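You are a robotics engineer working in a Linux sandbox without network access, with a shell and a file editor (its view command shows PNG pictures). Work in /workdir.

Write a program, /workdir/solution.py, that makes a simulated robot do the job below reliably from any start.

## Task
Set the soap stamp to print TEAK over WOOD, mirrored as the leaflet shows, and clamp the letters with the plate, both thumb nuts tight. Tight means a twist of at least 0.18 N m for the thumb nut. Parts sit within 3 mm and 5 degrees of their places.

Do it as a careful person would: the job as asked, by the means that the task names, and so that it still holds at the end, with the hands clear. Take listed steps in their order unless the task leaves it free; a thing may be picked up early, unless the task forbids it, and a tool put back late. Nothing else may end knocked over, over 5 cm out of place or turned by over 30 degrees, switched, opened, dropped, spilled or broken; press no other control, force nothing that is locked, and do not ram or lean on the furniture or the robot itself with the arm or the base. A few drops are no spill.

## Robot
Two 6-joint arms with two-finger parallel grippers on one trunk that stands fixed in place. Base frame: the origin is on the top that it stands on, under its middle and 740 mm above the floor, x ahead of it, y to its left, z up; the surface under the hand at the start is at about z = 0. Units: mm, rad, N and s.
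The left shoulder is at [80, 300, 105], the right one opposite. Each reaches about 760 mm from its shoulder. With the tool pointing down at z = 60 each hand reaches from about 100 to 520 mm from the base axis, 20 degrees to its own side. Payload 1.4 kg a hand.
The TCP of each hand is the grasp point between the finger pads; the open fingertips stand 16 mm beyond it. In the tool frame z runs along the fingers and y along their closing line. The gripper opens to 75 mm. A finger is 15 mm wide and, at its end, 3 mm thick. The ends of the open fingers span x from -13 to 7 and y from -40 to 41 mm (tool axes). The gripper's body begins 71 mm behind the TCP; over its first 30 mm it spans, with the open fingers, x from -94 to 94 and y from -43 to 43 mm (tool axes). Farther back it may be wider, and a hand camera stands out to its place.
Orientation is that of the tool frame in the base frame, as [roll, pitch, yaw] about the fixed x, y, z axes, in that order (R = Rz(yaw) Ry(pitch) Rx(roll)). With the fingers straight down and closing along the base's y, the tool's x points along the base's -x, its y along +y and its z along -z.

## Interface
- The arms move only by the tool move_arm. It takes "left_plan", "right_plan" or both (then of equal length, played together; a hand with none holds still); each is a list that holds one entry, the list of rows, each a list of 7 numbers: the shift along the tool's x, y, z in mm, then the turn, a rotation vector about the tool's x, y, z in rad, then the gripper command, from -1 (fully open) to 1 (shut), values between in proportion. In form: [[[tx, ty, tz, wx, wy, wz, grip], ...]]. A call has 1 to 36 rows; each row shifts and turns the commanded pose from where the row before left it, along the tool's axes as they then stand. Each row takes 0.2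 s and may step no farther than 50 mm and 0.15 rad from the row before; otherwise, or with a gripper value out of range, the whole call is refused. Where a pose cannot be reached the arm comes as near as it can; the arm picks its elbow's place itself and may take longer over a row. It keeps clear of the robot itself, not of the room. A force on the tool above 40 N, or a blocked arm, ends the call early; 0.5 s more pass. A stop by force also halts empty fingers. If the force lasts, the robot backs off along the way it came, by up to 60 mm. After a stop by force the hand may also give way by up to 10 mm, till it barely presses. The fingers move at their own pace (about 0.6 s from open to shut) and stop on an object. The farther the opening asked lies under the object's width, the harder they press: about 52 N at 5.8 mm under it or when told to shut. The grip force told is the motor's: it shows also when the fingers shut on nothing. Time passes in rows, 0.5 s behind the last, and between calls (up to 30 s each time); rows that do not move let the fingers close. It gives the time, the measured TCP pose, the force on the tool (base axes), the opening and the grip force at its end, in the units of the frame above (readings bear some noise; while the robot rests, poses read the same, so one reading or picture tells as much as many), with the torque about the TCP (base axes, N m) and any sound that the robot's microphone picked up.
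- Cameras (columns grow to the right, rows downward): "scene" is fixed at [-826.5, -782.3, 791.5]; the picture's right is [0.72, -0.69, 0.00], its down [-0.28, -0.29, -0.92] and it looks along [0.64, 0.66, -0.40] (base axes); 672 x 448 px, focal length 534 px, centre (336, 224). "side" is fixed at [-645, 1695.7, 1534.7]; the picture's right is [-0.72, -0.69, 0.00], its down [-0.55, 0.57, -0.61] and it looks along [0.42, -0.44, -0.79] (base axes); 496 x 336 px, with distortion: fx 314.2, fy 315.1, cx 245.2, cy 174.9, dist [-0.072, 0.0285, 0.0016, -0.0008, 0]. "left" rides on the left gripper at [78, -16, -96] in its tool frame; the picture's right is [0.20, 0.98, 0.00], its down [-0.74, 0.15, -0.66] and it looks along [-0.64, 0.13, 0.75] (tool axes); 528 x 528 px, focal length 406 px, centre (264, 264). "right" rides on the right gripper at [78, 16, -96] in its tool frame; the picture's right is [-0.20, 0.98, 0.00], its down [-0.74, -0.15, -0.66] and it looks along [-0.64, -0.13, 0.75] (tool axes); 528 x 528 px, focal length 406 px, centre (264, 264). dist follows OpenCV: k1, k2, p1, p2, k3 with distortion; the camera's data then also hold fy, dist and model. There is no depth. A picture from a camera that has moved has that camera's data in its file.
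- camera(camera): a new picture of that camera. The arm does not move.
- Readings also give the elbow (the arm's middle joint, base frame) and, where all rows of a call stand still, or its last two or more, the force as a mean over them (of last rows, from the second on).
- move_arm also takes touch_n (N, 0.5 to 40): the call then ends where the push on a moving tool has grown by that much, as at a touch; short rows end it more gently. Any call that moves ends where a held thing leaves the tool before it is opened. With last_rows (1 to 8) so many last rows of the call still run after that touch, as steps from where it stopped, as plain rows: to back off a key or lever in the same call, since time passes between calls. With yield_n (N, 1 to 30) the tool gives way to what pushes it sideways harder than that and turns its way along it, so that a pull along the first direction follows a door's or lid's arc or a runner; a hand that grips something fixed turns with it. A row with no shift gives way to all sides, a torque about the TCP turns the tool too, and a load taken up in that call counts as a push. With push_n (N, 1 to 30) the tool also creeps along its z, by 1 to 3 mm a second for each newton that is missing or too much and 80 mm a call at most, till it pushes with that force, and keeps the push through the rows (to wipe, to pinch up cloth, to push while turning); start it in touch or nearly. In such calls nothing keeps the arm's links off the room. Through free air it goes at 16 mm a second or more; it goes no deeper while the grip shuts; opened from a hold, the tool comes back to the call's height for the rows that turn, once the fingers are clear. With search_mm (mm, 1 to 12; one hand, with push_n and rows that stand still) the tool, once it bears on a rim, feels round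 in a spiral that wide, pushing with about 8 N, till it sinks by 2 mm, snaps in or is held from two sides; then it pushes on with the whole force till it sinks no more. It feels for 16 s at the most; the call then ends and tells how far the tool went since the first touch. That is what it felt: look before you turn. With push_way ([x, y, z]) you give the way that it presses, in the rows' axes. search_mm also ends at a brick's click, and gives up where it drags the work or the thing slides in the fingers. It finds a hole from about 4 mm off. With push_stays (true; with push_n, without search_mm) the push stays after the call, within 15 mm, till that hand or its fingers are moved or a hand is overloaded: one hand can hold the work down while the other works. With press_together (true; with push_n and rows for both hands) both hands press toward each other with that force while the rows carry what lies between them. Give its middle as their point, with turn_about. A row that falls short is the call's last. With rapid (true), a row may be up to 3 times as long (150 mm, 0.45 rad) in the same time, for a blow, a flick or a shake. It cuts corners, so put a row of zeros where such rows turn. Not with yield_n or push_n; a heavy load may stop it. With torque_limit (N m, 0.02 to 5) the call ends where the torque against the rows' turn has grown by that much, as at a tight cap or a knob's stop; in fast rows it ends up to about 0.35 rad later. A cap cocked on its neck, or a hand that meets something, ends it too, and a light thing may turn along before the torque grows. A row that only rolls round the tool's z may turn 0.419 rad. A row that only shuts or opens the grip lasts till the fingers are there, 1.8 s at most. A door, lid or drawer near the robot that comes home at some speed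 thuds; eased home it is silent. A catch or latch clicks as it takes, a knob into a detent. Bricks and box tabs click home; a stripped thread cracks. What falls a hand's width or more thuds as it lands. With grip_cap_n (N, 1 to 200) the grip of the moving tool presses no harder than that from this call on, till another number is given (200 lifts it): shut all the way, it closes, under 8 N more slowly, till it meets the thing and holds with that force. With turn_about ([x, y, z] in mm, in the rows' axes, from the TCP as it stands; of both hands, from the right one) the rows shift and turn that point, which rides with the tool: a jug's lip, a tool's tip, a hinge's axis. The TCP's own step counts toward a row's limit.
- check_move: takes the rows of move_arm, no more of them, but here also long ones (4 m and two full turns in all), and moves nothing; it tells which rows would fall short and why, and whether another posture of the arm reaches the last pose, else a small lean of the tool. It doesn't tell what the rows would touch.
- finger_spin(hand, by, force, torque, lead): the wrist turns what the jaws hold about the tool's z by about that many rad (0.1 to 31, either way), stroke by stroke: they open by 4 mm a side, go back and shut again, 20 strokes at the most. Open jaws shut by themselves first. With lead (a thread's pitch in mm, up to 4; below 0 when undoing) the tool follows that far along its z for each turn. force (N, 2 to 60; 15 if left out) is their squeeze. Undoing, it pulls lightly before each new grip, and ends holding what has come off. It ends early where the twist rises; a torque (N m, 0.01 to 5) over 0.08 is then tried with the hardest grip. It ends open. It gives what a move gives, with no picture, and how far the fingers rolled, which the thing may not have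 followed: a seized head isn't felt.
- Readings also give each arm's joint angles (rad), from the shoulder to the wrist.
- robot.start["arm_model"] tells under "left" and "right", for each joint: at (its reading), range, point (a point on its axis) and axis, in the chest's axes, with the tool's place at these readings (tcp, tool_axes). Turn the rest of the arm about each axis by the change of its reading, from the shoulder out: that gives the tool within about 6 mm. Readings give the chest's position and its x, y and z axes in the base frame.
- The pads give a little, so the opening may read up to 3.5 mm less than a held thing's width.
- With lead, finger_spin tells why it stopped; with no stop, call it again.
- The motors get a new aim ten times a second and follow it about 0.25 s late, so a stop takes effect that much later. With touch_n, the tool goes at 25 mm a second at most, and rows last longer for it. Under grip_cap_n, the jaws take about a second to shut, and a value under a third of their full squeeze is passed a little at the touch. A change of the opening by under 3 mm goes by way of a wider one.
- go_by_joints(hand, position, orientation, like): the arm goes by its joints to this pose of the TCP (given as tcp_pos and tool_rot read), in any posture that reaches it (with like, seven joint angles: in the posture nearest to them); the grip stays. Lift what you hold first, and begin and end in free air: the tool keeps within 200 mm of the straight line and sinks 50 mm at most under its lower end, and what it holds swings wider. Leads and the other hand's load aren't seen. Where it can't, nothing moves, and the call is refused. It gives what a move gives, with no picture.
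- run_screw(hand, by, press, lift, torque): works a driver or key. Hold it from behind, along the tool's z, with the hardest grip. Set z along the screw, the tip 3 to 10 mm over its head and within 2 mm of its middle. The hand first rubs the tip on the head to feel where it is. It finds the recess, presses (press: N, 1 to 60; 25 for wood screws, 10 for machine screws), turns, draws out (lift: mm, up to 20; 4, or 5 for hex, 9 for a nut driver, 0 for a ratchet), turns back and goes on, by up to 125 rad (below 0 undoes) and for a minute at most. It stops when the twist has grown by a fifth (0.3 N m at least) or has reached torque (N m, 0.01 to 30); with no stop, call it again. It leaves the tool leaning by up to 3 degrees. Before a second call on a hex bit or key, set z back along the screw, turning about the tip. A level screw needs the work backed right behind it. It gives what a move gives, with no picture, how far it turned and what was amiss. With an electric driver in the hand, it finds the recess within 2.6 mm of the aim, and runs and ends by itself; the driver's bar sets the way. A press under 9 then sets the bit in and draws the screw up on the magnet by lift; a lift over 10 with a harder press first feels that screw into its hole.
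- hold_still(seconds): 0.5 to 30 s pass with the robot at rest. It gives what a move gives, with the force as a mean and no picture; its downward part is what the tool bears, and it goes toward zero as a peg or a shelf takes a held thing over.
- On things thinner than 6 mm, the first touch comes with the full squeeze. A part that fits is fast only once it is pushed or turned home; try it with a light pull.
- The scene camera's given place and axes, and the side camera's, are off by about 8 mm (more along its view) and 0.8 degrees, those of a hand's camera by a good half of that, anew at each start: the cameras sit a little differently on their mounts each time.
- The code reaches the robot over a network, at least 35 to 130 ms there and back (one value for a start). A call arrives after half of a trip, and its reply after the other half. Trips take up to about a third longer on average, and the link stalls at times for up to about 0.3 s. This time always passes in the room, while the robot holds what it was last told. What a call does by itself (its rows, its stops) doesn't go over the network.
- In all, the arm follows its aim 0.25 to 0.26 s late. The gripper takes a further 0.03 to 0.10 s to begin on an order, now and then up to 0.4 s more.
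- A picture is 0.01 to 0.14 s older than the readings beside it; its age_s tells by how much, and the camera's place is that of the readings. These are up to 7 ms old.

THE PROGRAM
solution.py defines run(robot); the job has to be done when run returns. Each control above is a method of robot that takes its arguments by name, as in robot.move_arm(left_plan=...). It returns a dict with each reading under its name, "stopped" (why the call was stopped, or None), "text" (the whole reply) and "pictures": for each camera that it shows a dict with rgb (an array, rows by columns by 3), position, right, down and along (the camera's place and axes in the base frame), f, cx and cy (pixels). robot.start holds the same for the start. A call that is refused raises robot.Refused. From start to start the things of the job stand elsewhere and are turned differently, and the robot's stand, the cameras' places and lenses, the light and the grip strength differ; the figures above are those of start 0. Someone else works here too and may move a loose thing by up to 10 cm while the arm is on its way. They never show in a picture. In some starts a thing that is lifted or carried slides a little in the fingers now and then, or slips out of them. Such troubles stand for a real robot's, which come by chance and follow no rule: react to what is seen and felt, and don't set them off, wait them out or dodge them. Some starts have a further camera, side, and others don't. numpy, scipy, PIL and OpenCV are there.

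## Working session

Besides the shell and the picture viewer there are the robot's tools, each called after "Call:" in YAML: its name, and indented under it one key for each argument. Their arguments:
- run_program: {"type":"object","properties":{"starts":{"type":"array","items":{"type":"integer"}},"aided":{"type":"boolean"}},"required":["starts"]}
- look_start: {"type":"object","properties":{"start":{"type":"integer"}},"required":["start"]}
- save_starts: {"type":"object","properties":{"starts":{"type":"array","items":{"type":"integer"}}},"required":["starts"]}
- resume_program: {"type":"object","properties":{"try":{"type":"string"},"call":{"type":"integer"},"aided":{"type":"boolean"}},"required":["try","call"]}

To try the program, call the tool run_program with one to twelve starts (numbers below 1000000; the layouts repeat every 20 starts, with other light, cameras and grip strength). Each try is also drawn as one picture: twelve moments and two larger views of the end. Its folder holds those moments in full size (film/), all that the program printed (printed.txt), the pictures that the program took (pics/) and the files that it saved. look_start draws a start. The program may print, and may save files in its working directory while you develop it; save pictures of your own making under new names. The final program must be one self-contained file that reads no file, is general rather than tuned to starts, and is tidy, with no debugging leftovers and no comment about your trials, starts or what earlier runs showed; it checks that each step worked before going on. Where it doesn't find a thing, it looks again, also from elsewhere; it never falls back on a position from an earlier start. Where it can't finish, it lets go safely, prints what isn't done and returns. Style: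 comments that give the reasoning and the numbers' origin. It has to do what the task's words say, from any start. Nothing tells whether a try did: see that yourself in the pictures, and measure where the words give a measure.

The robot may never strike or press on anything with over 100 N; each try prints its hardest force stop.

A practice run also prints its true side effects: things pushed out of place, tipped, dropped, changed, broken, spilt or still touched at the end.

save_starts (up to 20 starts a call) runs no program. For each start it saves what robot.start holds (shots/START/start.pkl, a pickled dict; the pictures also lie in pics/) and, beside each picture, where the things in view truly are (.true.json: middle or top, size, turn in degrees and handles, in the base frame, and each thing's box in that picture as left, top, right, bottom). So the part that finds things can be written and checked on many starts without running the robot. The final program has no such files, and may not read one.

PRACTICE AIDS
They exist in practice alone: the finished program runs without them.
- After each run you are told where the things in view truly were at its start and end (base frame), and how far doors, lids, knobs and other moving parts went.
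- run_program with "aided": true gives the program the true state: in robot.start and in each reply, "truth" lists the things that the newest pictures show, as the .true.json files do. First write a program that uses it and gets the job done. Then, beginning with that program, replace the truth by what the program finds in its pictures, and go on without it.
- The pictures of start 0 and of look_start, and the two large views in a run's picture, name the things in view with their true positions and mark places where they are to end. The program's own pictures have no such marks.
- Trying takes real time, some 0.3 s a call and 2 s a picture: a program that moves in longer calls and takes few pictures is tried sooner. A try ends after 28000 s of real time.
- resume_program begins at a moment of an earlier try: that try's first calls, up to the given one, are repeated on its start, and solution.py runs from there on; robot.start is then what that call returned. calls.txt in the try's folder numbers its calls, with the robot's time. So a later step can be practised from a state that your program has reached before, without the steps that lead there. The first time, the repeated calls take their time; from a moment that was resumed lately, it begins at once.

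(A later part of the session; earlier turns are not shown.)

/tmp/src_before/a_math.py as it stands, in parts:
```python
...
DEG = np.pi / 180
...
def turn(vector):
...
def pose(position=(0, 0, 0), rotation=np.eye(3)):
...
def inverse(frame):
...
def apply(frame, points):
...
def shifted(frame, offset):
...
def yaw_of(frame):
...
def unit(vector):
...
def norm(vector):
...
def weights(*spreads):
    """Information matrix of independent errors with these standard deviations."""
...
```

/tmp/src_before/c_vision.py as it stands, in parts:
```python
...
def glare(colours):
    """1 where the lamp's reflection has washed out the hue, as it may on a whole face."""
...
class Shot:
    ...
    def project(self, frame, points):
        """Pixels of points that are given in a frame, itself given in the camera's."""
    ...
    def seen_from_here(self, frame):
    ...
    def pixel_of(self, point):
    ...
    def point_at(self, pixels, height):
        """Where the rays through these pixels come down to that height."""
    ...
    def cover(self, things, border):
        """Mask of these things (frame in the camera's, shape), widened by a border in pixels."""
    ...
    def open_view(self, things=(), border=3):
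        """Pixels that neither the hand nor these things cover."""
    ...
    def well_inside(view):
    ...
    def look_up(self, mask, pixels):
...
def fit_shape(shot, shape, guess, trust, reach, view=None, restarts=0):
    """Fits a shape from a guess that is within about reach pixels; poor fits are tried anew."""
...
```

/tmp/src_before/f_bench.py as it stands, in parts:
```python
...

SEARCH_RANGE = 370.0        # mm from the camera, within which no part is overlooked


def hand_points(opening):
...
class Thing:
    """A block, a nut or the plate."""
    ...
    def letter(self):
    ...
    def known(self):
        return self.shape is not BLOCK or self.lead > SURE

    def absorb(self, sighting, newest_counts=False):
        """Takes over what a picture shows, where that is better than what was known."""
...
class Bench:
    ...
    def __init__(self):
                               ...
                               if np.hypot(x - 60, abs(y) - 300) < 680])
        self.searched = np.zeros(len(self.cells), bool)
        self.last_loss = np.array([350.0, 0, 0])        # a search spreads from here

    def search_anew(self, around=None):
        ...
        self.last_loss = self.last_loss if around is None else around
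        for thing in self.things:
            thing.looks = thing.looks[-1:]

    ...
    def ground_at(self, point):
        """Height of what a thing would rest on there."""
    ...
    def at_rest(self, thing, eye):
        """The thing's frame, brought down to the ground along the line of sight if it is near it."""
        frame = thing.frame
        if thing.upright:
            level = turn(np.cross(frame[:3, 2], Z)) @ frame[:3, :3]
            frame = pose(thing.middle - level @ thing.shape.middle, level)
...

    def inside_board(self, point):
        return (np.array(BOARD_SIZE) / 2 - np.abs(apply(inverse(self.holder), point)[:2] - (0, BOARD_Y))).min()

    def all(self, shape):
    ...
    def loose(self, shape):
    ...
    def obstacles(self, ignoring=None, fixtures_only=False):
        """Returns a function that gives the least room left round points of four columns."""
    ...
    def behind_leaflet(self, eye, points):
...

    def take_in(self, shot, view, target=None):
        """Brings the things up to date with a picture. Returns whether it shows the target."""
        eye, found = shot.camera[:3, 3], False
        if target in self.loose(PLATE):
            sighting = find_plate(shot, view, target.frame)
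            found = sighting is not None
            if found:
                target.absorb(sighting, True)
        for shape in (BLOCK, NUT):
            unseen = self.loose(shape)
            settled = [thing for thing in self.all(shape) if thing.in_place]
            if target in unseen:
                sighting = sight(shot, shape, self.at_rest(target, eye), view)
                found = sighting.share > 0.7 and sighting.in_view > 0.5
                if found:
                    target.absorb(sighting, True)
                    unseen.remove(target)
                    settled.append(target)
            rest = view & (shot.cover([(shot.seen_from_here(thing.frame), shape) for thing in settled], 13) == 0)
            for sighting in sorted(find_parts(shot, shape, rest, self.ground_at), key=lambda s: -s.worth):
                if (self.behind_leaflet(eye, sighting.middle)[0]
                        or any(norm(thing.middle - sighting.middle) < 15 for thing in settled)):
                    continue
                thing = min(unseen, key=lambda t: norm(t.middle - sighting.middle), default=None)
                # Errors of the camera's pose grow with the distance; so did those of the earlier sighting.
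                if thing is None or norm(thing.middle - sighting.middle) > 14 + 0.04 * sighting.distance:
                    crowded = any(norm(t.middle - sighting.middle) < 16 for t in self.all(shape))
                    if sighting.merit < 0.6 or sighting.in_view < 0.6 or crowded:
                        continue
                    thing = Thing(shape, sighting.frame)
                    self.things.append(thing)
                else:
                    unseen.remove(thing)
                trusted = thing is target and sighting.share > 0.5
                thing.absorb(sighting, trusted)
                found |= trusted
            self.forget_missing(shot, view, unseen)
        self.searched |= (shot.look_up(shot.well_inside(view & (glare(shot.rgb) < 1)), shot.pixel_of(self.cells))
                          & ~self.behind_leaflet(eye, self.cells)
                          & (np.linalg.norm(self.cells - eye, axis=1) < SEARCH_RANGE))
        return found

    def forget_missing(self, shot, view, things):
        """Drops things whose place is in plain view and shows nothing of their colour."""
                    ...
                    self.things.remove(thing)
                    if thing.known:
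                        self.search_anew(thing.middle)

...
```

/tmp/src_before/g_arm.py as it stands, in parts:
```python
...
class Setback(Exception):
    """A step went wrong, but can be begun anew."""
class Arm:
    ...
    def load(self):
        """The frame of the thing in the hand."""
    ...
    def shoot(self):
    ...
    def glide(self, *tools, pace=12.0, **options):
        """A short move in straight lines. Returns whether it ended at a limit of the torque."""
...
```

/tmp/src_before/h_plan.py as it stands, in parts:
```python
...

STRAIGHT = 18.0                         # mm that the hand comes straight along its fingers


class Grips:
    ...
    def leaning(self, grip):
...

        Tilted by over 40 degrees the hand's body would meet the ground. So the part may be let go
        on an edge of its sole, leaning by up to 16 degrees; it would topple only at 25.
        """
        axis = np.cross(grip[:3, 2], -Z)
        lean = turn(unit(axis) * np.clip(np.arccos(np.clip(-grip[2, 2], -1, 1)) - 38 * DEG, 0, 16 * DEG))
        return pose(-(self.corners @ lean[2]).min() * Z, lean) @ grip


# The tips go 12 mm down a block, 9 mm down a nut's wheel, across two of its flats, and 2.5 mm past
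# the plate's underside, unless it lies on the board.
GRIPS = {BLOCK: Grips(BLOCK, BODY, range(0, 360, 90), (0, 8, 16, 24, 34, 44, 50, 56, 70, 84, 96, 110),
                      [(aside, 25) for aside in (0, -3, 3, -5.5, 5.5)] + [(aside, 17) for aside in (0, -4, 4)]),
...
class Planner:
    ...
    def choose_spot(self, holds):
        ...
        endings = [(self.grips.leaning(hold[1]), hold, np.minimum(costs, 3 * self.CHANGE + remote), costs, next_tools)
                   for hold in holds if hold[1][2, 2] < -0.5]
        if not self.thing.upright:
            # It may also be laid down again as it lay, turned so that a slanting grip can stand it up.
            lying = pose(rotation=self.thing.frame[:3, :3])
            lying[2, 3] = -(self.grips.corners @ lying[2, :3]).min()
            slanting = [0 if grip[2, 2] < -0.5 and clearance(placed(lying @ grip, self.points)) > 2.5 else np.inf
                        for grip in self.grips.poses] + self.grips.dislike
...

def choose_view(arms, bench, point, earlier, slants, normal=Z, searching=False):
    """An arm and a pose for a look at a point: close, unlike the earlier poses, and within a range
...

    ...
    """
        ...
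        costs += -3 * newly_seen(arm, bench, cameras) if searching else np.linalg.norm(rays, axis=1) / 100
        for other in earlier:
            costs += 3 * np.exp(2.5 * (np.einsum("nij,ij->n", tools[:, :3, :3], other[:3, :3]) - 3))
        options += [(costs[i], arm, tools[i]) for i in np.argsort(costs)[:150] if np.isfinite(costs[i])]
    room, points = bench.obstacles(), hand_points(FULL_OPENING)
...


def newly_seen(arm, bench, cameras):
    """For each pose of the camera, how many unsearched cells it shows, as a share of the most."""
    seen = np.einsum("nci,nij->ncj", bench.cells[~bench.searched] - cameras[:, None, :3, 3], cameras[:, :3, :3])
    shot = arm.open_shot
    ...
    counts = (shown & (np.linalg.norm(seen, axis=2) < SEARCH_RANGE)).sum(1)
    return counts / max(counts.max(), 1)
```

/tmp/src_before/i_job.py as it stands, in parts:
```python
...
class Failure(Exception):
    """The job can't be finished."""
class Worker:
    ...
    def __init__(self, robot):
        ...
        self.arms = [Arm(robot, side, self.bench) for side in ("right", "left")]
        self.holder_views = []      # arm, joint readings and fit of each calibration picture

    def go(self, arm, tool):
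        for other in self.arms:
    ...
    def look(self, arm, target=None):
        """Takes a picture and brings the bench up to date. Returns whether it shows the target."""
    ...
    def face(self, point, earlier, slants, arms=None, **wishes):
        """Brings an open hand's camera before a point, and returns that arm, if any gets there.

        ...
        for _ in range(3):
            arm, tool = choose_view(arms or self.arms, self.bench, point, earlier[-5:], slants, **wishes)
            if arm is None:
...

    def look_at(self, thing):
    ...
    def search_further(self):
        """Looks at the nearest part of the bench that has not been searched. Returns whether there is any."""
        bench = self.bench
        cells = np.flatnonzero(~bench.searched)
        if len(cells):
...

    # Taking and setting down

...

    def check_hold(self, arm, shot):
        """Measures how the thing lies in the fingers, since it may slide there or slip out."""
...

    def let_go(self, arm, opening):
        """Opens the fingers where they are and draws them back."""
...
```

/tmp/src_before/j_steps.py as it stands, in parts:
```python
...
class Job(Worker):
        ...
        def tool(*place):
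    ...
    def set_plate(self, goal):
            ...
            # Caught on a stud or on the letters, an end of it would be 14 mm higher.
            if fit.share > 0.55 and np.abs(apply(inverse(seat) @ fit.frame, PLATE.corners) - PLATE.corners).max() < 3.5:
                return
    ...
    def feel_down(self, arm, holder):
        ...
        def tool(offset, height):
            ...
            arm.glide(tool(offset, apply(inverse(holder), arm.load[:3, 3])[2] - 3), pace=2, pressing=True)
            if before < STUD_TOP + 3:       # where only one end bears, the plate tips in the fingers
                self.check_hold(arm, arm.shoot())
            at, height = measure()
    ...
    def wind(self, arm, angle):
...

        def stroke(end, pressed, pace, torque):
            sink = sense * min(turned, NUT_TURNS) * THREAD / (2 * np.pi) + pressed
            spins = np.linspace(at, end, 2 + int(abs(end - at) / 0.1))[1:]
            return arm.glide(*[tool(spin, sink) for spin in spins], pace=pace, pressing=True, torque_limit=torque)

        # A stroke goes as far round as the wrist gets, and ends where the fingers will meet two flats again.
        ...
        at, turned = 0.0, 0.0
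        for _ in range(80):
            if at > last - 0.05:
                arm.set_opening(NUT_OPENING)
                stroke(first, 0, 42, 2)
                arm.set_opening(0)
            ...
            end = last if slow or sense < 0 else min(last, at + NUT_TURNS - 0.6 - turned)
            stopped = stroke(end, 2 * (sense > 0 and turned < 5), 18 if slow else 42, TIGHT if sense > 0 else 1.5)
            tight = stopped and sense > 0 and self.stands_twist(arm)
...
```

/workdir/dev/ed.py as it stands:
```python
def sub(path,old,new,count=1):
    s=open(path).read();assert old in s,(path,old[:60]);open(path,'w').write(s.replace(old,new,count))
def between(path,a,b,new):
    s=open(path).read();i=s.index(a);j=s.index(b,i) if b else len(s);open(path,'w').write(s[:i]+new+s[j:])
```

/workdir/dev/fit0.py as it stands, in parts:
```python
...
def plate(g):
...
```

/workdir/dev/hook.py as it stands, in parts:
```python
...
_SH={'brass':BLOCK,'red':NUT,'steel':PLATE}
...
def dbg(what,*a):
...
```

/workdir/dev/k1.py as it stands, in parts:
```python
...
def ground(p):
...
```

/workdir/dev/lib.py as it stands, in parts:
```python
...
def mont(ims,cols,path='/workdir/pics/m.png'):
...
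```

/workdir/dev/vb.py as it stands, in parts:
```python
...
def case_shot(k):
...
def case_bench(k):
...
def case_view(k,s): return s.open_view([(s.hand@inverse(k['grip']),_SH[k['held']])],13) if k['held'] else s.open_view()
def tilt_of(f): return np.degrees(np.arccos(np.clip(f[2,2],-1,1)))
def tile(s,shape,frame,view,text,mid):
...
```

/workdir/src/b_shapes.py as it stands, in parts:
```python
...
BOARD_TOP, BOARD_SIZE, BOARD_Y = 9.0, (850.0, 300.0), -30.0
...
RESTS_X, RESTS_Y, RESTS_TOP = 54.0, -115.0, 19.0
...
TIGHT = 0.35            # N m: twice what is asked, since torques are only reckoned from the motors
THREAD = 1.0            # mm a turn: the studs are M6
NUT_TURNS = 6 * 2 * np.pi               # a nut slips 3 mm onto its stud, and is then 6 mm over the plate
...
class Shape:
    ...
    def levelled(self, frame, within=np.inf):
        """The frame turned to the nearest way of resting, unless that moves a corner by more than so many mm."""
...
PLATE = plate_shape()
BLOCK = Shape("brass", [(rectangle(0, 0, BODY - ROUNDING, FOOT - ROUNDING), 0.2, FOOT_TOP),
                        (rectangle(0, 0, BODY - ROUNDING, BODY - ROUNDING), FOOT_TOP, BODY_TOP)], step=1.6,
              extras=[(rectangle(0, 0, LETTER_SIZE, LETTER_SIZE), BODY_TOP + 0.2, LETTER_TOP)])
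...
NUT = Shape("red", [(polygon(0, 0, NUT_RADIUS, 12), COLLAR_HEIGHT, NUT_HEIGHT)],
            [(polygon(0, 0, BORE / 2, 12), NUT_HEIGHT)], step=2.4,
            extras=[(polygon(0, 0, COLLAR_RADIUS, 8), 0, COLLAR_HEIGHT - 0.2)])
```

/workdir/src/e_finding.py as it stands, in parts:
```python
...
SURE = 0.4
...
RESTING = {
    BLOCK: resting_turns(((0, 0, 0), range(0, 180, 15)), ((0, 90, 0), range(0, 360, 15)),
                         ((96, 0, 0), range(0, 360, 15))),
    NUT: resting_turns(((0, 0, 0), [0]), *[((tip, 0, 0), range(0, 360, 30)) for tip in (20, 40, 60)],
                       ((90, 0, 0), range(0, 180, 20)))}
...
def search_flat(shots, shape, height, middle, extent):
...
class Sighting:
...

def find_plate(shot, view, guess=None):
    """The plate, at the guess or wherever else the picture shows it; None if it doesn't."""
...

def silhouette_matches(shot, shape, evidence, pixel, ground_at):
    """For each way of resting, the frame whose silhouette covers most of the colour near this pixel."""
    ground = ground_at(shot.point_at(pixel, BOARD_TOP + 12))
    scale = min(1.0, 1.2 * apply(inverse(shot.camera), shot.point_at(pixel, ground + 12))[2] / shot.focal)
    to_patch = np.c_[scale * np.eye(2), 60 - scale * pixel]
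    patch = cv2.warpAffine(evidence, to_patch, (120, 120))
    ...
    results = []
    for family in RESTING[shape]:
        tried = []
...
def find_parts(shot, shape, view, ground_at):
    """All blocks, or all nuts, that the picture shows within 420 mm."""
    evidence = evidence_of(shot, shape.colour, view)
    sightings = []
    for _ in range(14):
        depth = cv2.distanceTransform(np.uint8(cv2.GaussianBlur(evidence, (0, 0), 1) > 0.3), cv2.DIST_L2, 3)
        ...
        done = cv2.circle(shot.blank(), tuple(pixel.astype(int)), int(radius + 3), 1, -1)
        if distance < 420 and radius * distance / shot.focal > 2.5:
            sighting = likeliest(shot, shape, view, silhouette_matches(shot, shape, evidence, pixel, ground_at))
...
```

```bash
cd /workdir; cat > /tmp/e3.py <<'E'
exec(open('/workdir/dev/ed.py').read())
p='src/f_bench.py'
sub(p,'''        return self.shape is not BLOCK or self.lead > SURE
''','''        """A lying block shows its letter at such a slant that it may well be misread."""
        return self.shape is not BLOCK or self.upright and self.lead > SURE
''')
between(p,'''        self.searched = np.zeros(len(self.cells), bool)''','''        for thing in self.things:
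            thing.looks''','''        self.wanting = np.ones(len(self.cells), int)        # in how many more pictures each is to be seen
        self.last_loss = np.array([350.0, 0, 0])            # a search spreads from here

    def search_anew(self, around=None):
        room = self.obstacles(fixtures_only=True)
        self.wanting = np.array([int(room(np.r_[cell + 20 * Z, 0][None]) > 8) for cell in self.cells])
        if around is not None:
            # What is lost mostly lies close by, but may be hidden or washed out in any one picture.
            self.last_loss = around
            self.wanting[np.linalg.norm((self.cells - around)[:, :2], axis=1) < 130] *= 2
''')
between(p,'''        frame = thing.frame
        if thing.upright:
            level''','''    def inside_board''','''        gap = apply(thing.frame, thing.shape.corners)[:, 2].min() - self.ground_at(thing.middle)
        ray = unit(thing.middle - eye)
        return shifted(thing.frame, ray * gap / max(-ray[2], 0.5)) if abs(gap) < 4.5 else thing.frame

''')
between(p,'''    def take_in(self''','''    def forget_missing''','''    def take_in(self, shot, view, target=None):
        """Brings the things up to date with a picture. Returns whether it shows the target."""
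        shown = self.update(shot, view, BLOCK, target) + self.update(shot, view, NUT, target)
        if target in self.loose(PLATE) or not self.all(PLATE):
            shown += self.update_plate(shot, view)
        self.wanting -= (shot.look_up(shot.well_inside(view & (glare(shot.rgb) < 0.5)), shot.pixel_of(self.cells))
                         & ~self.behind_leaflet(shot.camera[:3, 3], self.cells)
                         & (np.linalg.norm(self.cells - shot.camera[:3, 3], axis=1) < SEARCH_RANGE))
        return target in shown

    def update_plate(self, shot, view):
        view = view & (shot.cover([(shot.seen_from_here(thing.frame), BLOCK) for thing in self.all(BLOCK)], 3) == 0)
        sighting = find_plate(shot, view, [plate.frame for plate in self.all(PLATE)])
        if sighting is None:
            return []
        if not self.all(PLATE):
            self.things.append(Thing(PLATE, sighting.frame))
        self.all(PLATE)[0].absorb(sighting, True)
        return self.all(PLATE)

    def sightings(self, shot, view, shape, target):
        """The loose blocks, or nuts, in a picture, best first. The target is first sought where it was."""
        eye, taken = shot.camera[:3, 3], [thing for thing in self.all(shape) if thing.in_place]
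        expected = [sight(shot, shape, self.at_rest(target, eye), view)] if target in self.loose(shape) else []
        expected = [sighting for sighting in expected if sighting.share > 0.55 and sighting.in_view > 0.5]
        taken += [sighting for sighting in expected if sighting.share > 0.75]
        rest = view & (shot.cover([(shot.seen_from_here(one.frame), shape) for one in taken], 13) == 0)
        others = [sighting for sighting in find_parts(shot, shape, rest, self.ground_at)
                  if not self.behind_leaflet(eye, sighting.middle)[0]
                  and all(norm(one.middle - sighting.middle) > 15 for one in taken)]
        for sighting in expected:
            rivals = [other for other in others if norm(other.middle - sighting.middle) < 15]
            if all(rival.share < sighting.share + 0.12 for rival in rivals):
                return [sighting] + sorted(set(others) - set(rivals), key=lambda other: -other.worth)
        return sorted(others, key=lambda other: -other.worth)

    def update(self, shot, view, shape, target):
        """Matches the blocks, or the nuts, in a picture to the known ones. Returns those that it shows well."""
        unseen, shown = self.loose(shape), []
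        for sighting in self.sightings(shot, view, shape, target):
            thing = min(unseen, key=lambda one: norm(one.middle - sighting.middle), default=None)
            # Errors of the camera's pose grow with the distance; so did those of the earlier sighting.
            if thing is None or norm(thing.middle - sighting.middle) > 14 + 0.04 * sighting.distance:
                crowded = any(norm(one.middle - sighting.middle) < 16 for one in self.all(shape))
                if sighting.merit < 0.6 or sighting.in_view < 0.6 or crowded:
                    continue
                thing = Thing(shape, sighting.frame)
                self.things.append(thing)
            else:
                unseen.remove(thing)
            shown += [thing] * (sighting.share > 0.55)
            thing.absorb(sighting, thing is target and thing in shown)
        self.forget_missing(shot, view, unseen)
        return shown

''')
sub(p,'''                    if thing.known:
                        self.search_anew(thing.middle)''','''                    if thing.known or thing.looks:
                        self.search_anew(thing.middle)''')
p='src/e_finding.py'
between(p,'def find_plate(','def silhouette_matches','''def find_plate(shot, view, expected):
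    """The plate, at an expected frame or wherever else the picture shows it; None if it doesn't."""
    def guesses():
        yield from ((frame, 0.06) for frame in expected)
        # It lies low, on its rests or on the board, or else askew on the letters.
        for height, tilt in ((RESTS_TOP, 0.06), (45, 0.2)):
            score, frame = search_flat([shot], PLATE, height, shot.point_at(shot.centre + (0, -100), height), 200)[0]
            if score > 0.2:
                yield frame, tilt

    for frame, tilt in guesses():
        trust = weights(8, 8, 80 * tilt, tilt, 0.7 * tilt, 0.06)
        fit = fit_shape(shot, PLATE, shot.seen_from_here(frame), trust, 25, view, restarts=8)
        dbg("fit", "plate", shot, PLATE, fit, shot.seen_from_here(frame))  #DBG
        if fit.share > 0.6 and fit.matched > 40:
            return Sighting(shot, PLATE, fit, view)
    return None


''')
p='src/h_plan.py'
between(p,'''        Tilted by over 40 degrees the hand's body''','''        return pose(-(self.corners @ lean''','''        Tilted by over 40 degrees the hand's body would meet the ground. So the part may be let go
        on an edge of its sole, leaning by up to 0.7 of the angle at which it would topple.
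        """
        axis = unit(np.cross(grip[:3, 2], -Z))
        sole = self.corners[self.corners[:, 2] < 1]
        toppling = np.arctan2((sole @ np.cross(axis, Z)).max(), self.corners[:, 2].max() / 2)
        lean = turn(axis * np.clip(np.arccos(np.clip(-grip[2, 2], -1, 1)) - 38 * DEG, 0, 0.7 * toppling))
''')
sub(p,'(0, 8, 16, 24, 34, 44, 50, 56, 70, 84, 96, 110)','(0, 8, 16, 24, 34, 44, 50, 56, 62, 72, 84, 96, 110)')
sub(p,'''                   for hold in holds if hold[1][2, 2] < -0.5]''','''                   for hold in holds if hold[1][2, 2] < -STEEP]''')
sub(p,'''            lying = pose(rotation=self.thing.frame[:3, :3])''','''            lying = pose(rotation=self.thing.shape.levelled(self.thing.frame)[:3, :3])''')
sub(p,'''slanting = [0 if grip[2, 2] < -0.5 and''','''slanting = [0 if grip[2, 2] < -STEEP and''')
sub(p,'''STRAIGHT = 18.0                         # mm that the hand comes straight along its fingers
''','''STRAIGHT = 18.0                         # mm that the hand comes straight along its fingers
STEEP = np.cos(66 * DEG)                # in a flatter grip than this, no part can be stood up
''')
sub(p,'''        for other in earlier:
            costs += 3 * np.exp(2.5 * (np.einsum("nij,ij->n", tools[:, :3, :3], other[:3, :3]) - 3))''',
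'''        for other in earlier:
            costs += 3 * np.exp(2.5 * (np.einsum("nij,ij->n", tools[:, :3, :3], other[:3, :3]) - 3)
                                - ((tools - other)[:, :3, 3] ** 2).sum(1) / 200 ** 2)''')
sub(p,'bench.cells[~bench.searched]','bench.cells[bench.wanting > 0]')
p='src/i_job.py'
sub(p,'''        self.holder_views = []      # arm, joint readings and fit of each calibration picture
''','''        self.holder_views = []      # arm, joint readings and fit of each calibration picture
        self.search_poses = []
''')
sub(p,'earlier[-5:], slants','earlier, slants')
between(p,'''        cells = np.flatnonzero(~bench.searched)''','''    # Taking and setting down''','''        cells, wanted = bench.cells[bench.wanting > 0], bench.wanting.copy()
        if len(cells):
            point = cells[np.linalg.norm(cells - bench.last_loss, axis=1).argmin()]
            arm = self.face(point, self.search_poses, (20, 45), searching=True)
            # A part is at least as large as a cell, and the next search covers what this one skips.
            near = np.linalg.norm(bench.cells - point, axis=1) < (35 if arm else 70)
            if arm is not None:
                self.look(arm)
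            bench.wanting -= near & (bench.wanting == wanted)
        return len(cells) > 0

    def seek(self, shape, letter=None):
        """A loose thing of that shape and letter. Reads doubtful letters, then searches the bench."""
        for _ in range(2):
            while True:
                things = self.bench.loose(shape)
                fitting = [thing for thing in things if thing.known and thing.letter == letter]
                if fitting:
                    # One that has fallen on the holder is in the way there.
                    return max(fitting, key=lambda thing: (self.bench.ground_at(thing.middle) > BOARD_TOP,
                                                           -len(thing.bad_grips), thing.upright, thing.worth))
                doubtful = sorted((thing for thing in things if not thing.known), reverse=True,
                                  key=lambda thing: (thing.letter == letter, -len(thing.looks), thing.worth))
                unread = [thing for thing in doubtful if len(thing.looks) < 2 + thing.upright]
                # A lying block is stood up to be read; one that seems to bear another letter only at the last.
                lying = [thing for thing in doubtful if not thing.upright and thing.worth > 0.002]
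                likely = [thing for thing in lying if thing.letter == letter or thing.lead < 2 * SURE]
                if unread:
                    self.look_at(unread[0])
                elif likely:
                    return likely[0]
                elif not self.search_further():
                    break
            if lying:
                return lying[0]
            self.bench.search_anew(self.bench.last_loss)
        raise Failure("the next part is not to be found")

''')
between(p,'''    def check_hold(self''','''    def let_go''','''    def measure_hold(self, arm, shot, loose=1):
        """Measures how the thing lies in the fingers, where it may slide by about loose mm. Returns whether it is seen."""
        shape = arm.held.shape
        guess = shot.hand @ inverse(arm.grip)
        # Its like would be taken for a part of it, and the letters stand out of the plate's windows.
        view = shot.open_view([(shot.seen_from_here(thing.frame), thing.shape)
                               for thing in self.bench.things if thing.shape in (shape, BLOCK)])
        # The pads fix it along their closing line and against turning about any other line.
        to_tool = np.kron(np.eye(2), arm.grip[:3, :3].T)
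        trust = to_tool.T @ weights(1.5 * loose, 1.0, 1.0 * loose, 0.02, 0.03 * loose, 0.02) @ to_tool
        fit = fit_shape(shot, shape, guess, trust, 8 * loose, view, restarts=3 * loose)
        dbg("fit", "hold", shot, shape, fit, guess)  #DBG
        seen = (fit.share > 0.4 or fit.matched > 50) and not arm.dropped
        if seen:
            arm.grip = inverse(fit.frame) @ shot.hand
        return seen

    def check_hold(self, arm, shot):
        if not (self.measure_hold(arm, shot) or self.measure_hold(arm, shot, 5)):
            raise Setback("the thing is not seen in the fingers")

''')
p='src/j_steps.py'
sub(p,'''tips in the fingers
                self.check_hold(arm, arm.shoot())''','''tips in the fingers
                self.measure_hold(arm, arm.shoot())''')
sub(p,'PLATE.corners) - PLATE.corners).max() < 3.5','PLATE.corners) - PLATE.corners).max() < 6')
sub(p,'''        def stroke(end, pressed, pace, torque):
            sink = sense * min(turned, NUT_TURNS) * THREAD / (2 * np.pi) + pressed
            spins = np.linspace(at, end, 2 + int(abs(end - at) / 0.1))[1:]
            return arm.glide(*[tool(spin, sink) for spin in spins], pace=pace, pressing=True, torque_limit=torque)
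''','''        def stroke(end, pressed, **options):
            sink = sense * min(turned, NUT_TURNS) * THREAD / (2 * np.pi) + pressed
            spins = np.linspace(at, end, 2 + int(abs(end - at) / 0.1))[1:]
            return arm.glide(*[tool(spin, sink) for spin in spins], **options)
''')
sub(p,'stroke(first, 0, 42, 2)','stroke(first, 0, pace=42, torque_limit=2)')
sub(p,'''            stopped = stroke(end, 2 * (sense > 0 and turned < 5), 18 if slow else 42, TIGHT if sense > 0 else 1.5)''',
'''            stopped = stroke(end, 2 * (sense > 0 and turned < 5), pace=18 if slow else 42, pressing=True,
                             torque_limit=TIGHT if sense > 0 else 1.5)''')
sub(p,'for _ in range(80):\n            if at > last','for _ in range(130):\n            if at > last')
E
python3 /tmp/e3.py; grep -n "searched" src/* dev/hook.py dev/lib.py dev/p1.py; ./build.sh dev; python3 - <<'E'
import pickle
L,M=pickle.load(open('/workdir/runs/019_start45/meta.pkl','rb'))
for m in M[55:]:
    for t in m['truth']:
        if t['name']=='letter w block': w=t
print(w);print([ (t['name'],t['centre']) for t in M[-1]['truth'] if t['name']=='type holder'],M[-1]['holder'][:3,3],len(M))
E
```

```text
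src/h_plan.py:198:    In a search it is rather the pose that shows most of what has not been searched.
src/h_plan.py:223:    """For each pose of the camera, how many unsearched cells it shows, as a share of the most."""
src/i_job.py:139:        """Looks at the nearest part of the bench that has not been searched. Returns whether there is any."""
built 0.4 s
{'name': 'letter w block', 'centre': [381.0, 196.0, 21.0], 'size': [15.0, 20.0, 34.0], 'yaw': 15.0, 'tilt': 74, 'foot_top_z': [9.0, 33.0]}
[('type holder', [347.0, -30.0, 24.0])] [339.846348   -34.62754365  24.2       ] 128
```

```bash
cd /workdir; cat > dev/v2.py <<'E'
# blob finder benchmark
exec(open('/workdir/dev/vb.py').read())
from multiprocessing import Pool
C=pickle.load(open('/tmp/vb.pkl','rb'));cv2.setNumThreads(1)
step=int(sys.argv[1]) if len(sys.argv)>1 else 3
C=[k for i,k in enumerate(C) if k['truth'] and (i%step==0 or any(20<t['tilt']<85 for t in k['truth']))]
def work(k):
    out=[];b=case_bench(k);s=case_shot(k);view=case_view(k,s);eye=s.camera[:3,3];t0=time.process_time()
    S=[g for sh in (BLOCK,NUT) for g in b.sightings(s,view,sh,None)];dt=time.process_time()-t0
    inner=s.well_inside(view);used=set()
    for x in k['truth']:
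        nut='nut' in x['name'];d=norm(x['middle']-eye)
        g=min([g for g in S if (g.shape is NUT)==nut],key=lambda g:norm(g.middle-x['middle']),default=None)
        if g is not None and norm(g.middle-x['middle'])>14+.04*d: g=None
        used.add(g)
        if d>370 or not s.look_up(inner,s.pixel_of(x['middle'])[None])[0] or b.behind_leaflet(eye,x['middle'])[0]: continue
        ok=g is not None and g.merit>=.6 and g.in_view>=.6
        r=dict(kind='nut' if nut else 'stand' if x['tilt']<5 else 'lie' if x['tilt']>85 else 'lean',ok=ok,dt=dt,tilt=abs(tilt_of(g.frame)-x['tilt']) if ok else 0,d=d)
        if not ok or r['tilt']>8: r['tile']=tile(s,NUT if nut else BLOCK,g and g.frame,view,f"{k['run'][-2:]} p{k['pic']} d{d:.0f} T{x['tilt']}|"+(f"s{g.share:.2f} t{tilt_of(g.frame):.0f}" if g else ''),x['middle'])
        out.append(r)
    for g in S:
        if g not in used and g.merit>=.6 and g.in_view>=.6 and not any(norm(apply(f,_SH[c].middle)-g.middle)<20 for c,f,_,_ in k['things']):
            out.append(dict(kind='ghost',ok=True,dt=dt,tilt=0,d=g.distance,tile=tile(s,g.shape,g.frame,view,f"GHOST {k['run'][-2:]} p{k['pic']}|s{g.share:.2f} t{tilt_of(g.frame):.0f}",g.middle)))
    return out
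R=sum(Pool(2).map(work,C,4),[])
for kind in ('stand','lie','lean','nut','ghost'):
    sel=[r for r in R if r['kind']==kind];print(kind,len(sel),'missed',sum(not r['ok'] for r in sel),'tilt>8',sum(r['tilt']>8 for r in sel),'tilt>30',sum(r['tilt']>30 for r in sel))
print('cpu',np.mean([r['dt'] for r in R]))
T=[]
for kind in ('lean','ghost','lie','nut','stand'): T+=[r['tile'] for r in sorted(R,key=lambda r:r['d']) if r['kind']==kind and 'tile' in r][:8 if kind!='stand' else 40]
mont(T[:40],8)
E
python3 dev/vb.py build '019_*'; time python3 dev/v2.py 3
```

```text
1707 4443
stand 440 missed 34 tilt>8 6 tilt>30 6
lie 29 missed 4 tilt>8 4 tilt>30 2
lean 6 missed 0 tilt>8 6 tilt>30 6
nut 103 missed 8 tilt>8 2 tilt>30 1
ghost 1 missed 0 tilt>8 0 tilt>30 0
cpu 0.4791791192417959
real	1m24.642s
user	2m45.913s
sys	0m1.106s
```

View /workdir/pics/m.png

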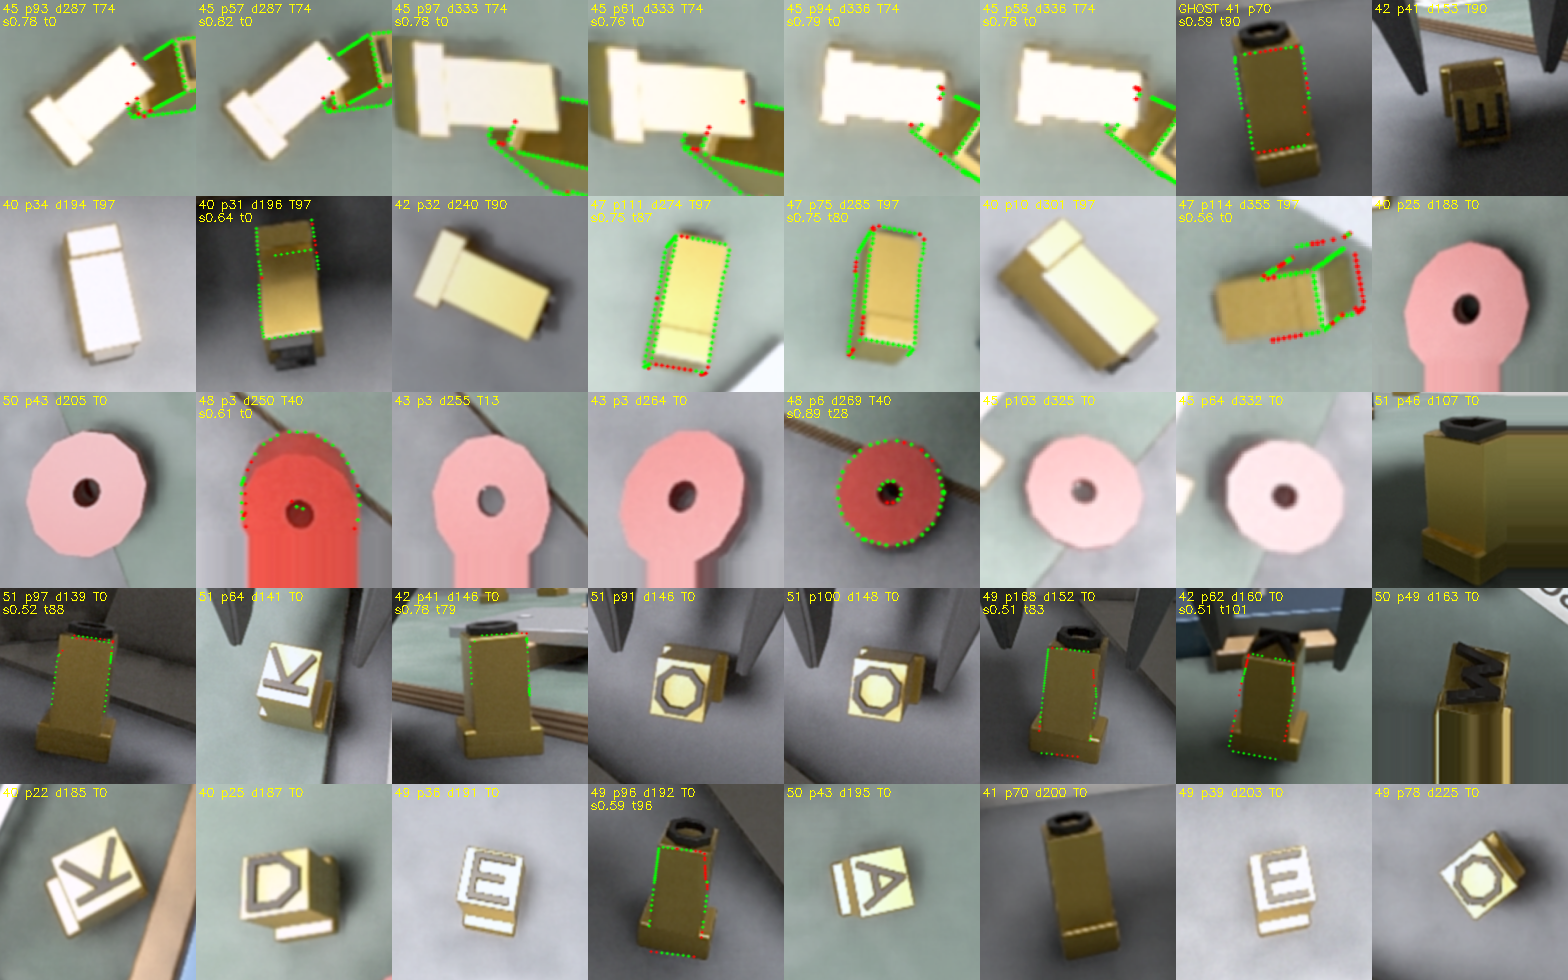

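```bash
cd /workdir; cat > /tmp/e4.py <<'E'
exec(open('/workdir/dev/ed.py').read())
p='src/e_finding.py'
sub(p,'''    """All blocks, or all nuts, that the picture shows within 420 mm."""''','''    """All blocks, or all nuts, that the picture shows within 420 mm.

    From under 30 degrees above the ground, a standing block can't be told from one that lies farther off.
    """''')
sub(p,'''if distance < 420 and radius * distance / shot.focal > 2.5:''','''if distance < min(420, 2 * (shot.camera[2, 3] - BOARD_TOP - 12)) and radius * distance / shot.focal > 2.5:''')
p='src/f_bench.py'
sub(p,'''        self.wanting -= (shot.look_up(shot.well_inside(view & (glare(shot.rgb) < 0.5)), shot.pixel_of(self.cells))
                         & ~self.behind_leaflet(shot.camera[:3, 3], self.cells)
                         & (np.linalg.norm(self.cells - shot.camera[:3, 3], axis=1) < SEARCH_RANGE))
''','''        self.wanting -= (shot.look_up(shot.well_inside(view & (glare(shot.rgb) < 0.5)), shot.pixel_of(self.cells))
                         & ~self.behind_leaflet(shot.camera[:3, 3], self.cells)
                         & plain_to_see(shot.camera[:3, 3] - self.cells))
''')
sub(p,'''SEARCH_RANGE = 370.0        # mm from the camera, within which no part is overlooked

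''','''def plain_to_see(rays):
    """Whether a part would be found along these rays to the camera: it is near enough, not seen
    too flat, and not from straight above, where it mirrors the lamp."""
    distance = np.linalg.norm(rays, axis=-1)
    return (distance < 370) & (np.cos(56 * DEG) * distance < rays[..., 2]) & (rays[..., 2] < np.cos(14 * DEG) * distance)

''')
p='src/h_plan.py'
between(p,'''    seen = np.einsum("nci,nij->ncj"''','''    return counts / max''','''    rays = cameras[:, None, :3, 3] - bench.cells[bench.wanting > 0]
    shot = arm.open_shot
    pixels = shot.project(np.eye(4), np.einsum("nci,nij->ncj", -rays, cameras[:, :3, :3]).reshape(-1, 3))
    shown = shot.look_up(shot.well_inside(shot.open_view()), pixels).reshape(rays.shape[:2])
    counts = (shown & plain_to_see(rays)).sum(1)
''')
sub('dev/v2.py',"if d>370 or not","if not plain_to_see(eye-x['middle']) or not")
E
python3 /tmp/e4.py; head -12 src/f_bench.py; time python3 dev/v2.py 2
```

```text
# ----------------------------------------------------------------------------------------------
# What is known to lie on the bench
# ----------------------------------------------------------------------------------------------

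def plain_to_see(rays):
    """Whether a part would be found along these rays to the camera: it is near enough, not seen
    too flat, and not from straight above, where it mirrors the lamp."""
    distance = np.linalg.norm(rays, axis=-1)
    return (distance < 370) & (np.cos(56 * DEG) * distance < rays[..., 2]) & (rays[..., 2] < np.cos(14 * DEG) * distance)


def hand_points(opening):
stand 461 missed 22 tilt>8 0 tilt>30 0
lie 27 missed 4 tilt>8 3 tilt>30 2
lean 6 missed 0 tilt>8 6 tilt>30 6
nut 99 missed 2 tilt>8 1 tilt>30 0
ghost 0 missed 0 tilt>8 0 tilt>30 0
cpu 0.4007609824822934
real	1m24.887s
user	2m47.060s
sys	0m0.808s
```

View /workdir/pics/m.png

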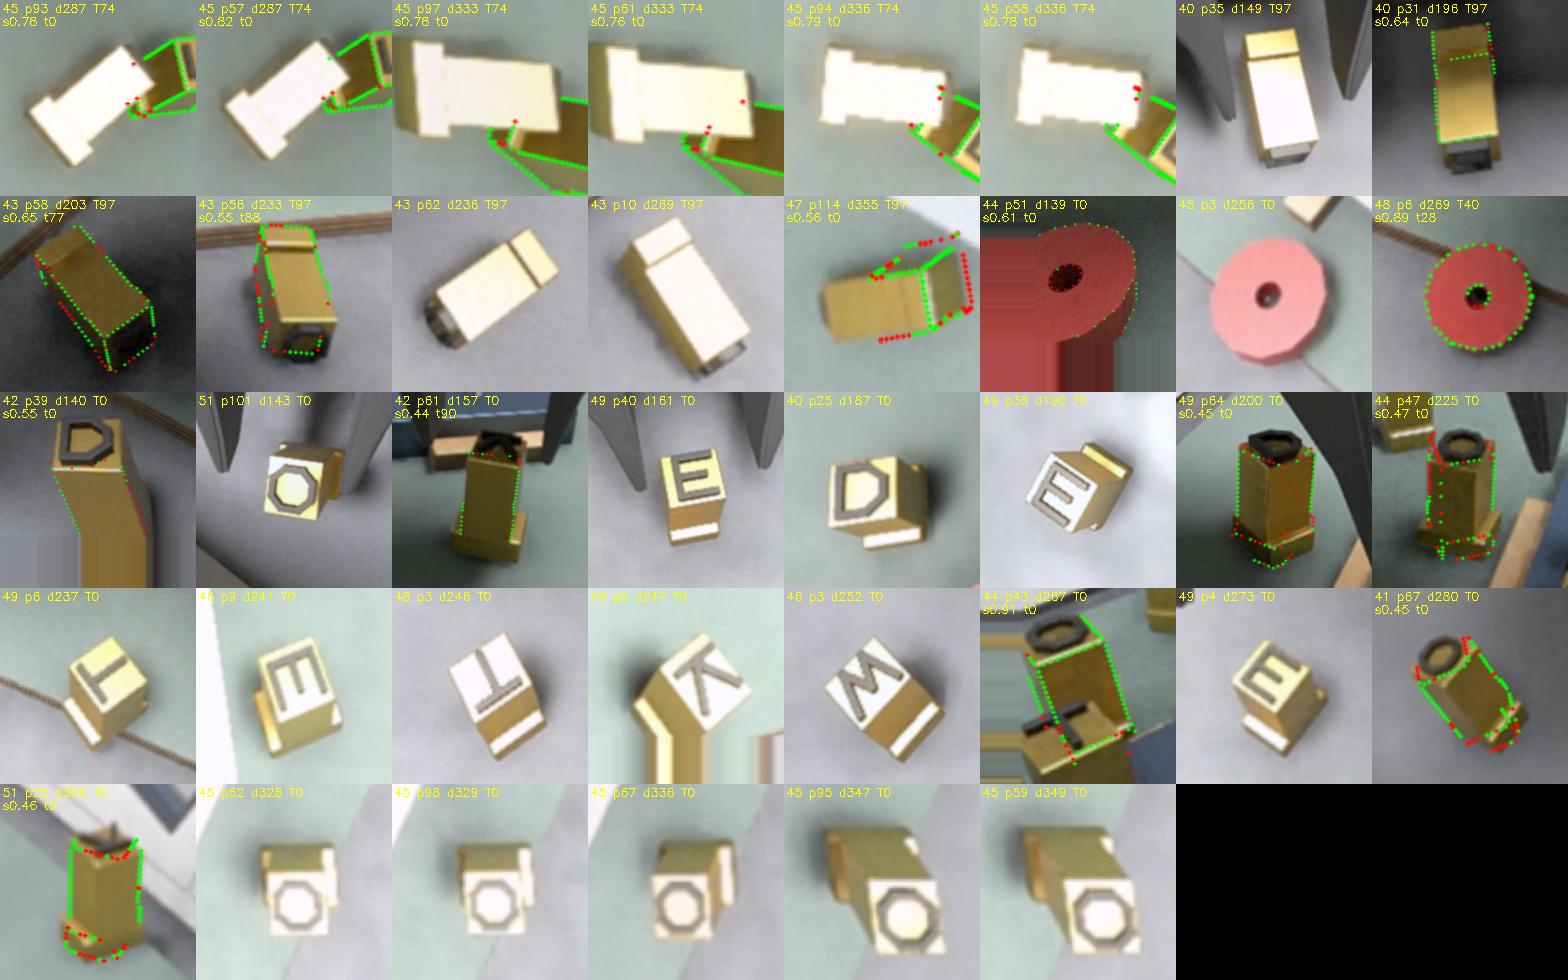

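```bash
cd /workdir; cat > /tmp/e5.py <<'E'
exec(open('/workdir/dev/ed.py').read())
p='src/e_finding.py'
sub(p,'''    ground = ground_at(shot.point_at(pixel, BOARD_TOP + 12))
    scale = min(1.0, 1.2 * apply(inverse(shot.camera), shot.point_at(pixel, ground + 12))[2] / shot.focal)
''','''    # Near an edge, the part may be on the one level or on the other.
    grounds = {ground_at(shot.point_at(pixel, height)) for height in (4, 20, 36)}
    scale = min(1.0, 1.2 * apply(inverse(shot.camera), shot.point_at(pixel, max(grounds) + 12))[2] / shot.focal)
''')
sub(p,'    for family in RESTING[shape]:','    for ground, family in itertools.product(grounds, RESTING[shape]):')
E
python3 /tmp/e5.py; time python3 dev/v2.py 2
```

```text
stand 461 missed 22 tilt>8 0 tilt>30 0
lie 27 missed 4 tilt>8 3 tilt>30 2
lean 6 missed 0 tilt>8 6 tilt>30 6
nut 99 missed 2 tilt>8 1 tilt>30 0
ghost 0 missed 0 tilt>8 0 tilt>30 0
cpu 0.43640102449915696
real	1m32.096s
user	3m1.396s
sys	0m0.776s
```

View /workdir/pics/m.png

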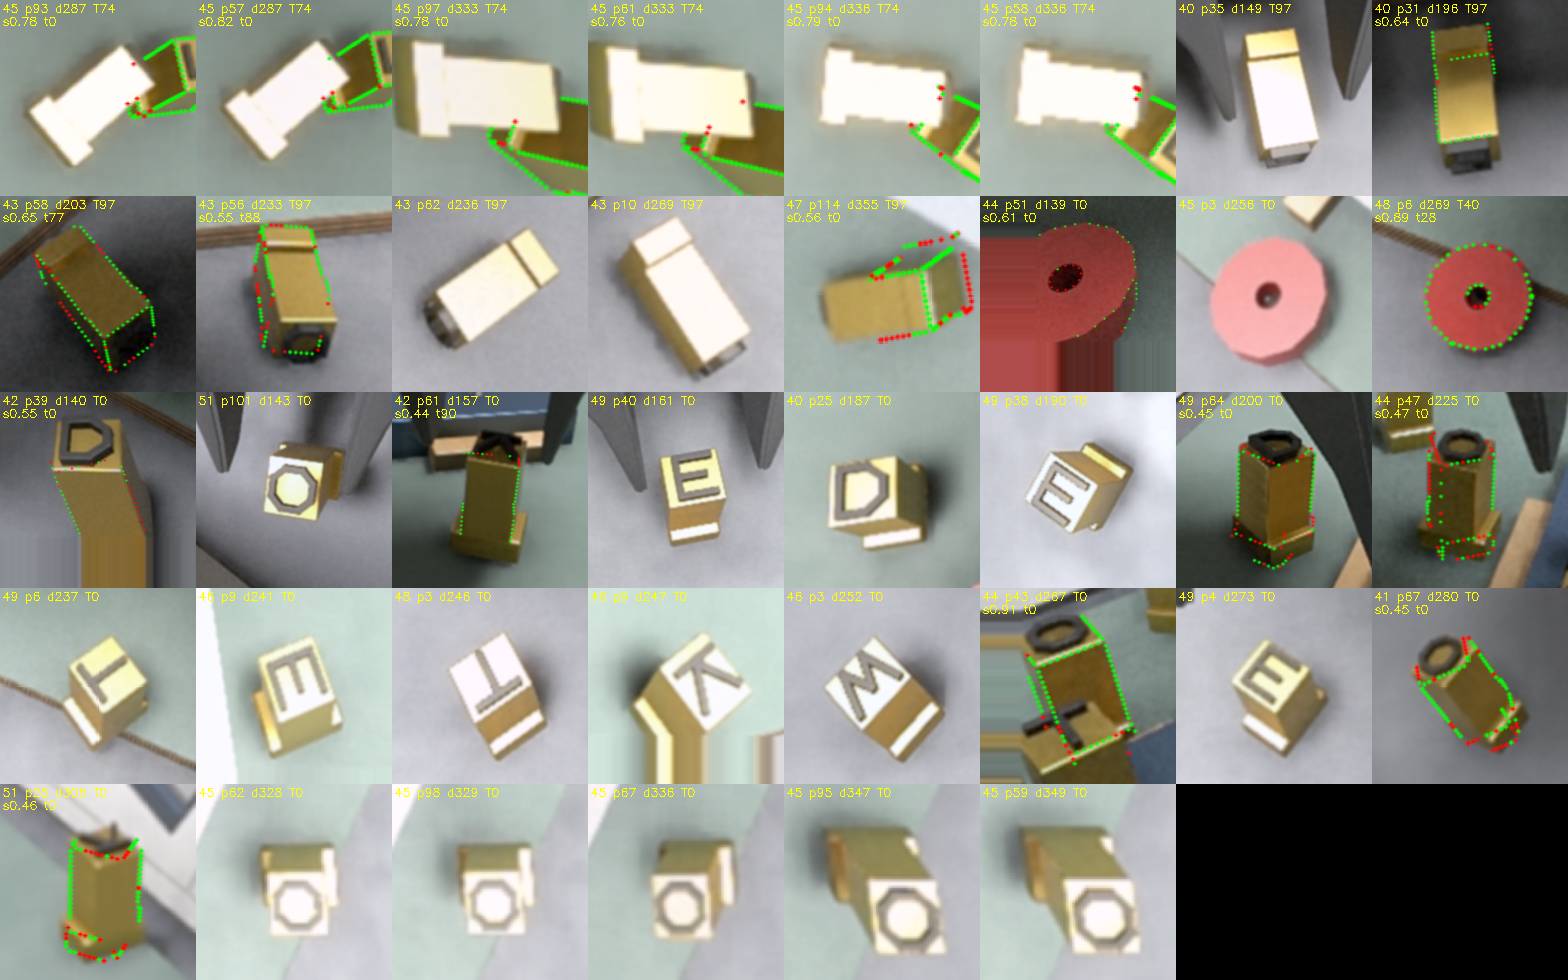

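```bash
cd /workdir; cat > dev/v3.py <<'E'
exec(open('/workdir/dev/vb.py').read())
C=pickle.load(open('/tmp/vb.pkl','rb'));T=[]
_lk=likeliest
for spec in sys.argv[1:]:
    r,p,tl=spec.split(':');k=[k for k in C if k['run'].endswith(r) and k['pic']==int(p)][0]
    b=case_bench(k);s=case_shot(k);view=case_view(k,s);eye=s.camera[:3,3]
    x=min([x for x in k['truth'] if abs(x['tilt']-int(tl))<3 and 'block' in x['name']],key=lambda x:norm(x['middle']-eye));print(spec,x)
    def likeliest(shot,shape,view,matches):
        if norm(apply(matches[0][2],BLOCK.middle)-x['middle'])<22:
            for sc,fl,f in matches[:4]:
                g=sight(shot,shape,f,view);print('  %.0f %.2f t%.0f y%.0f'%(sc,fl,tilt_of(f),yaw_of(f)/DEG),(apply(f,BLOCK.middle)-x['middle']).round(),'-> %.2f t%.0f y%.0f'%(g.share,tilt_of(g.frame),yaw_of(g.frame)/DEG),(g.middle-x['middle']).round())
                T.append(tile(s,BLOCK,f,view,f'{spec} t{tilt_of(f):.0f} guess',x['middle']));T.append(tile(s,BLOCK,g.frame,view,f'fit {g.share:.2f}',x['middle']))
        return _lk(shot,shape,view,matches)
    b.sightings(s,view,BLOCK,None)
mont(T[:32],8)
E
python3 dev/v3.py 43:58:97 43:56:97 40:31:97 47:114:97
```

```text
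43:58:97 {'name': 'letter o block', 'middle': array([186.22,  41.58,   9.  ]), 'yaw': np.float64(-1.779656035175845), 'tilt': 97}
  460 0.48 t96 y75 [ 5. -1. -0.] -> 0.65 t77 y76 [0. 2. 3.]
  458 0.48 t90 y165 [ 2. -0. -2.] -> 0.51 t90 y-78 [2. 1. 0.]
  333 0.33 t0 y75 [-3.  3.  8.] -> 0.33 t0 y167 [ 1.  0. 10.]
43:56:97 {'name': 'letter o block', 'middle': array([186.22,  41.58,   9.  ]), 'yaw': np.float64(-1.779656035175845), 'tilt': 97}
  459 0.52 t96 y75 [ 7. -3. -0.] -> 0.55 t88 y72 [ 7. -1. -0.]
  428 0.48 t90 y165 [ 5. -3. -2.] -> 0.38 t90 y-46 [ 6. -2. -2.]
  276 0.29 t0 y60 [-6.  4.  8.] -> 0.35 t0 y74 [-2.  5.  6.]
40:31:97 {'name': 'letter e block', 'middle': array([163.11,   2.23,   9.  ]), 'yaw': np.float64(-1.6385988745828093), 'tilt': 97}
  497 0.60 t96 y90 [ 5.  1. -0.] -> 0.83 t96 y87 [6. 1. 7.]
  477 0.55 t0 y90 [-2.  1.  8.] -> 0.64 t0 y178 [ 2. -0.  7.]
  471 0.55 t90 y180 [ 3.  1. -2.] -> 0.54 t90 y13 [ 4.  0. -1.]
47:114:97 {'name': 'letter d block', 'middle': array([246.3 , 129.45,  18.  ]), 'yaw': np.float64(-0.9267075487119444), 'tilt': 97}
  639 0.64 t96 y-60 [-5. -2. -0.] -> 0.66 t78 y-52 [-5. -3.  4.]
  613 0.62 t90 y-135 [-5. -1. -2.] -> 0.50 t90 y-128 [-4.  1. -2.]
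  519 0.64 t0 y135 [-6. -4.  8.] -> 0.56 t0 y-143 [-10.  -8.   6.]
```

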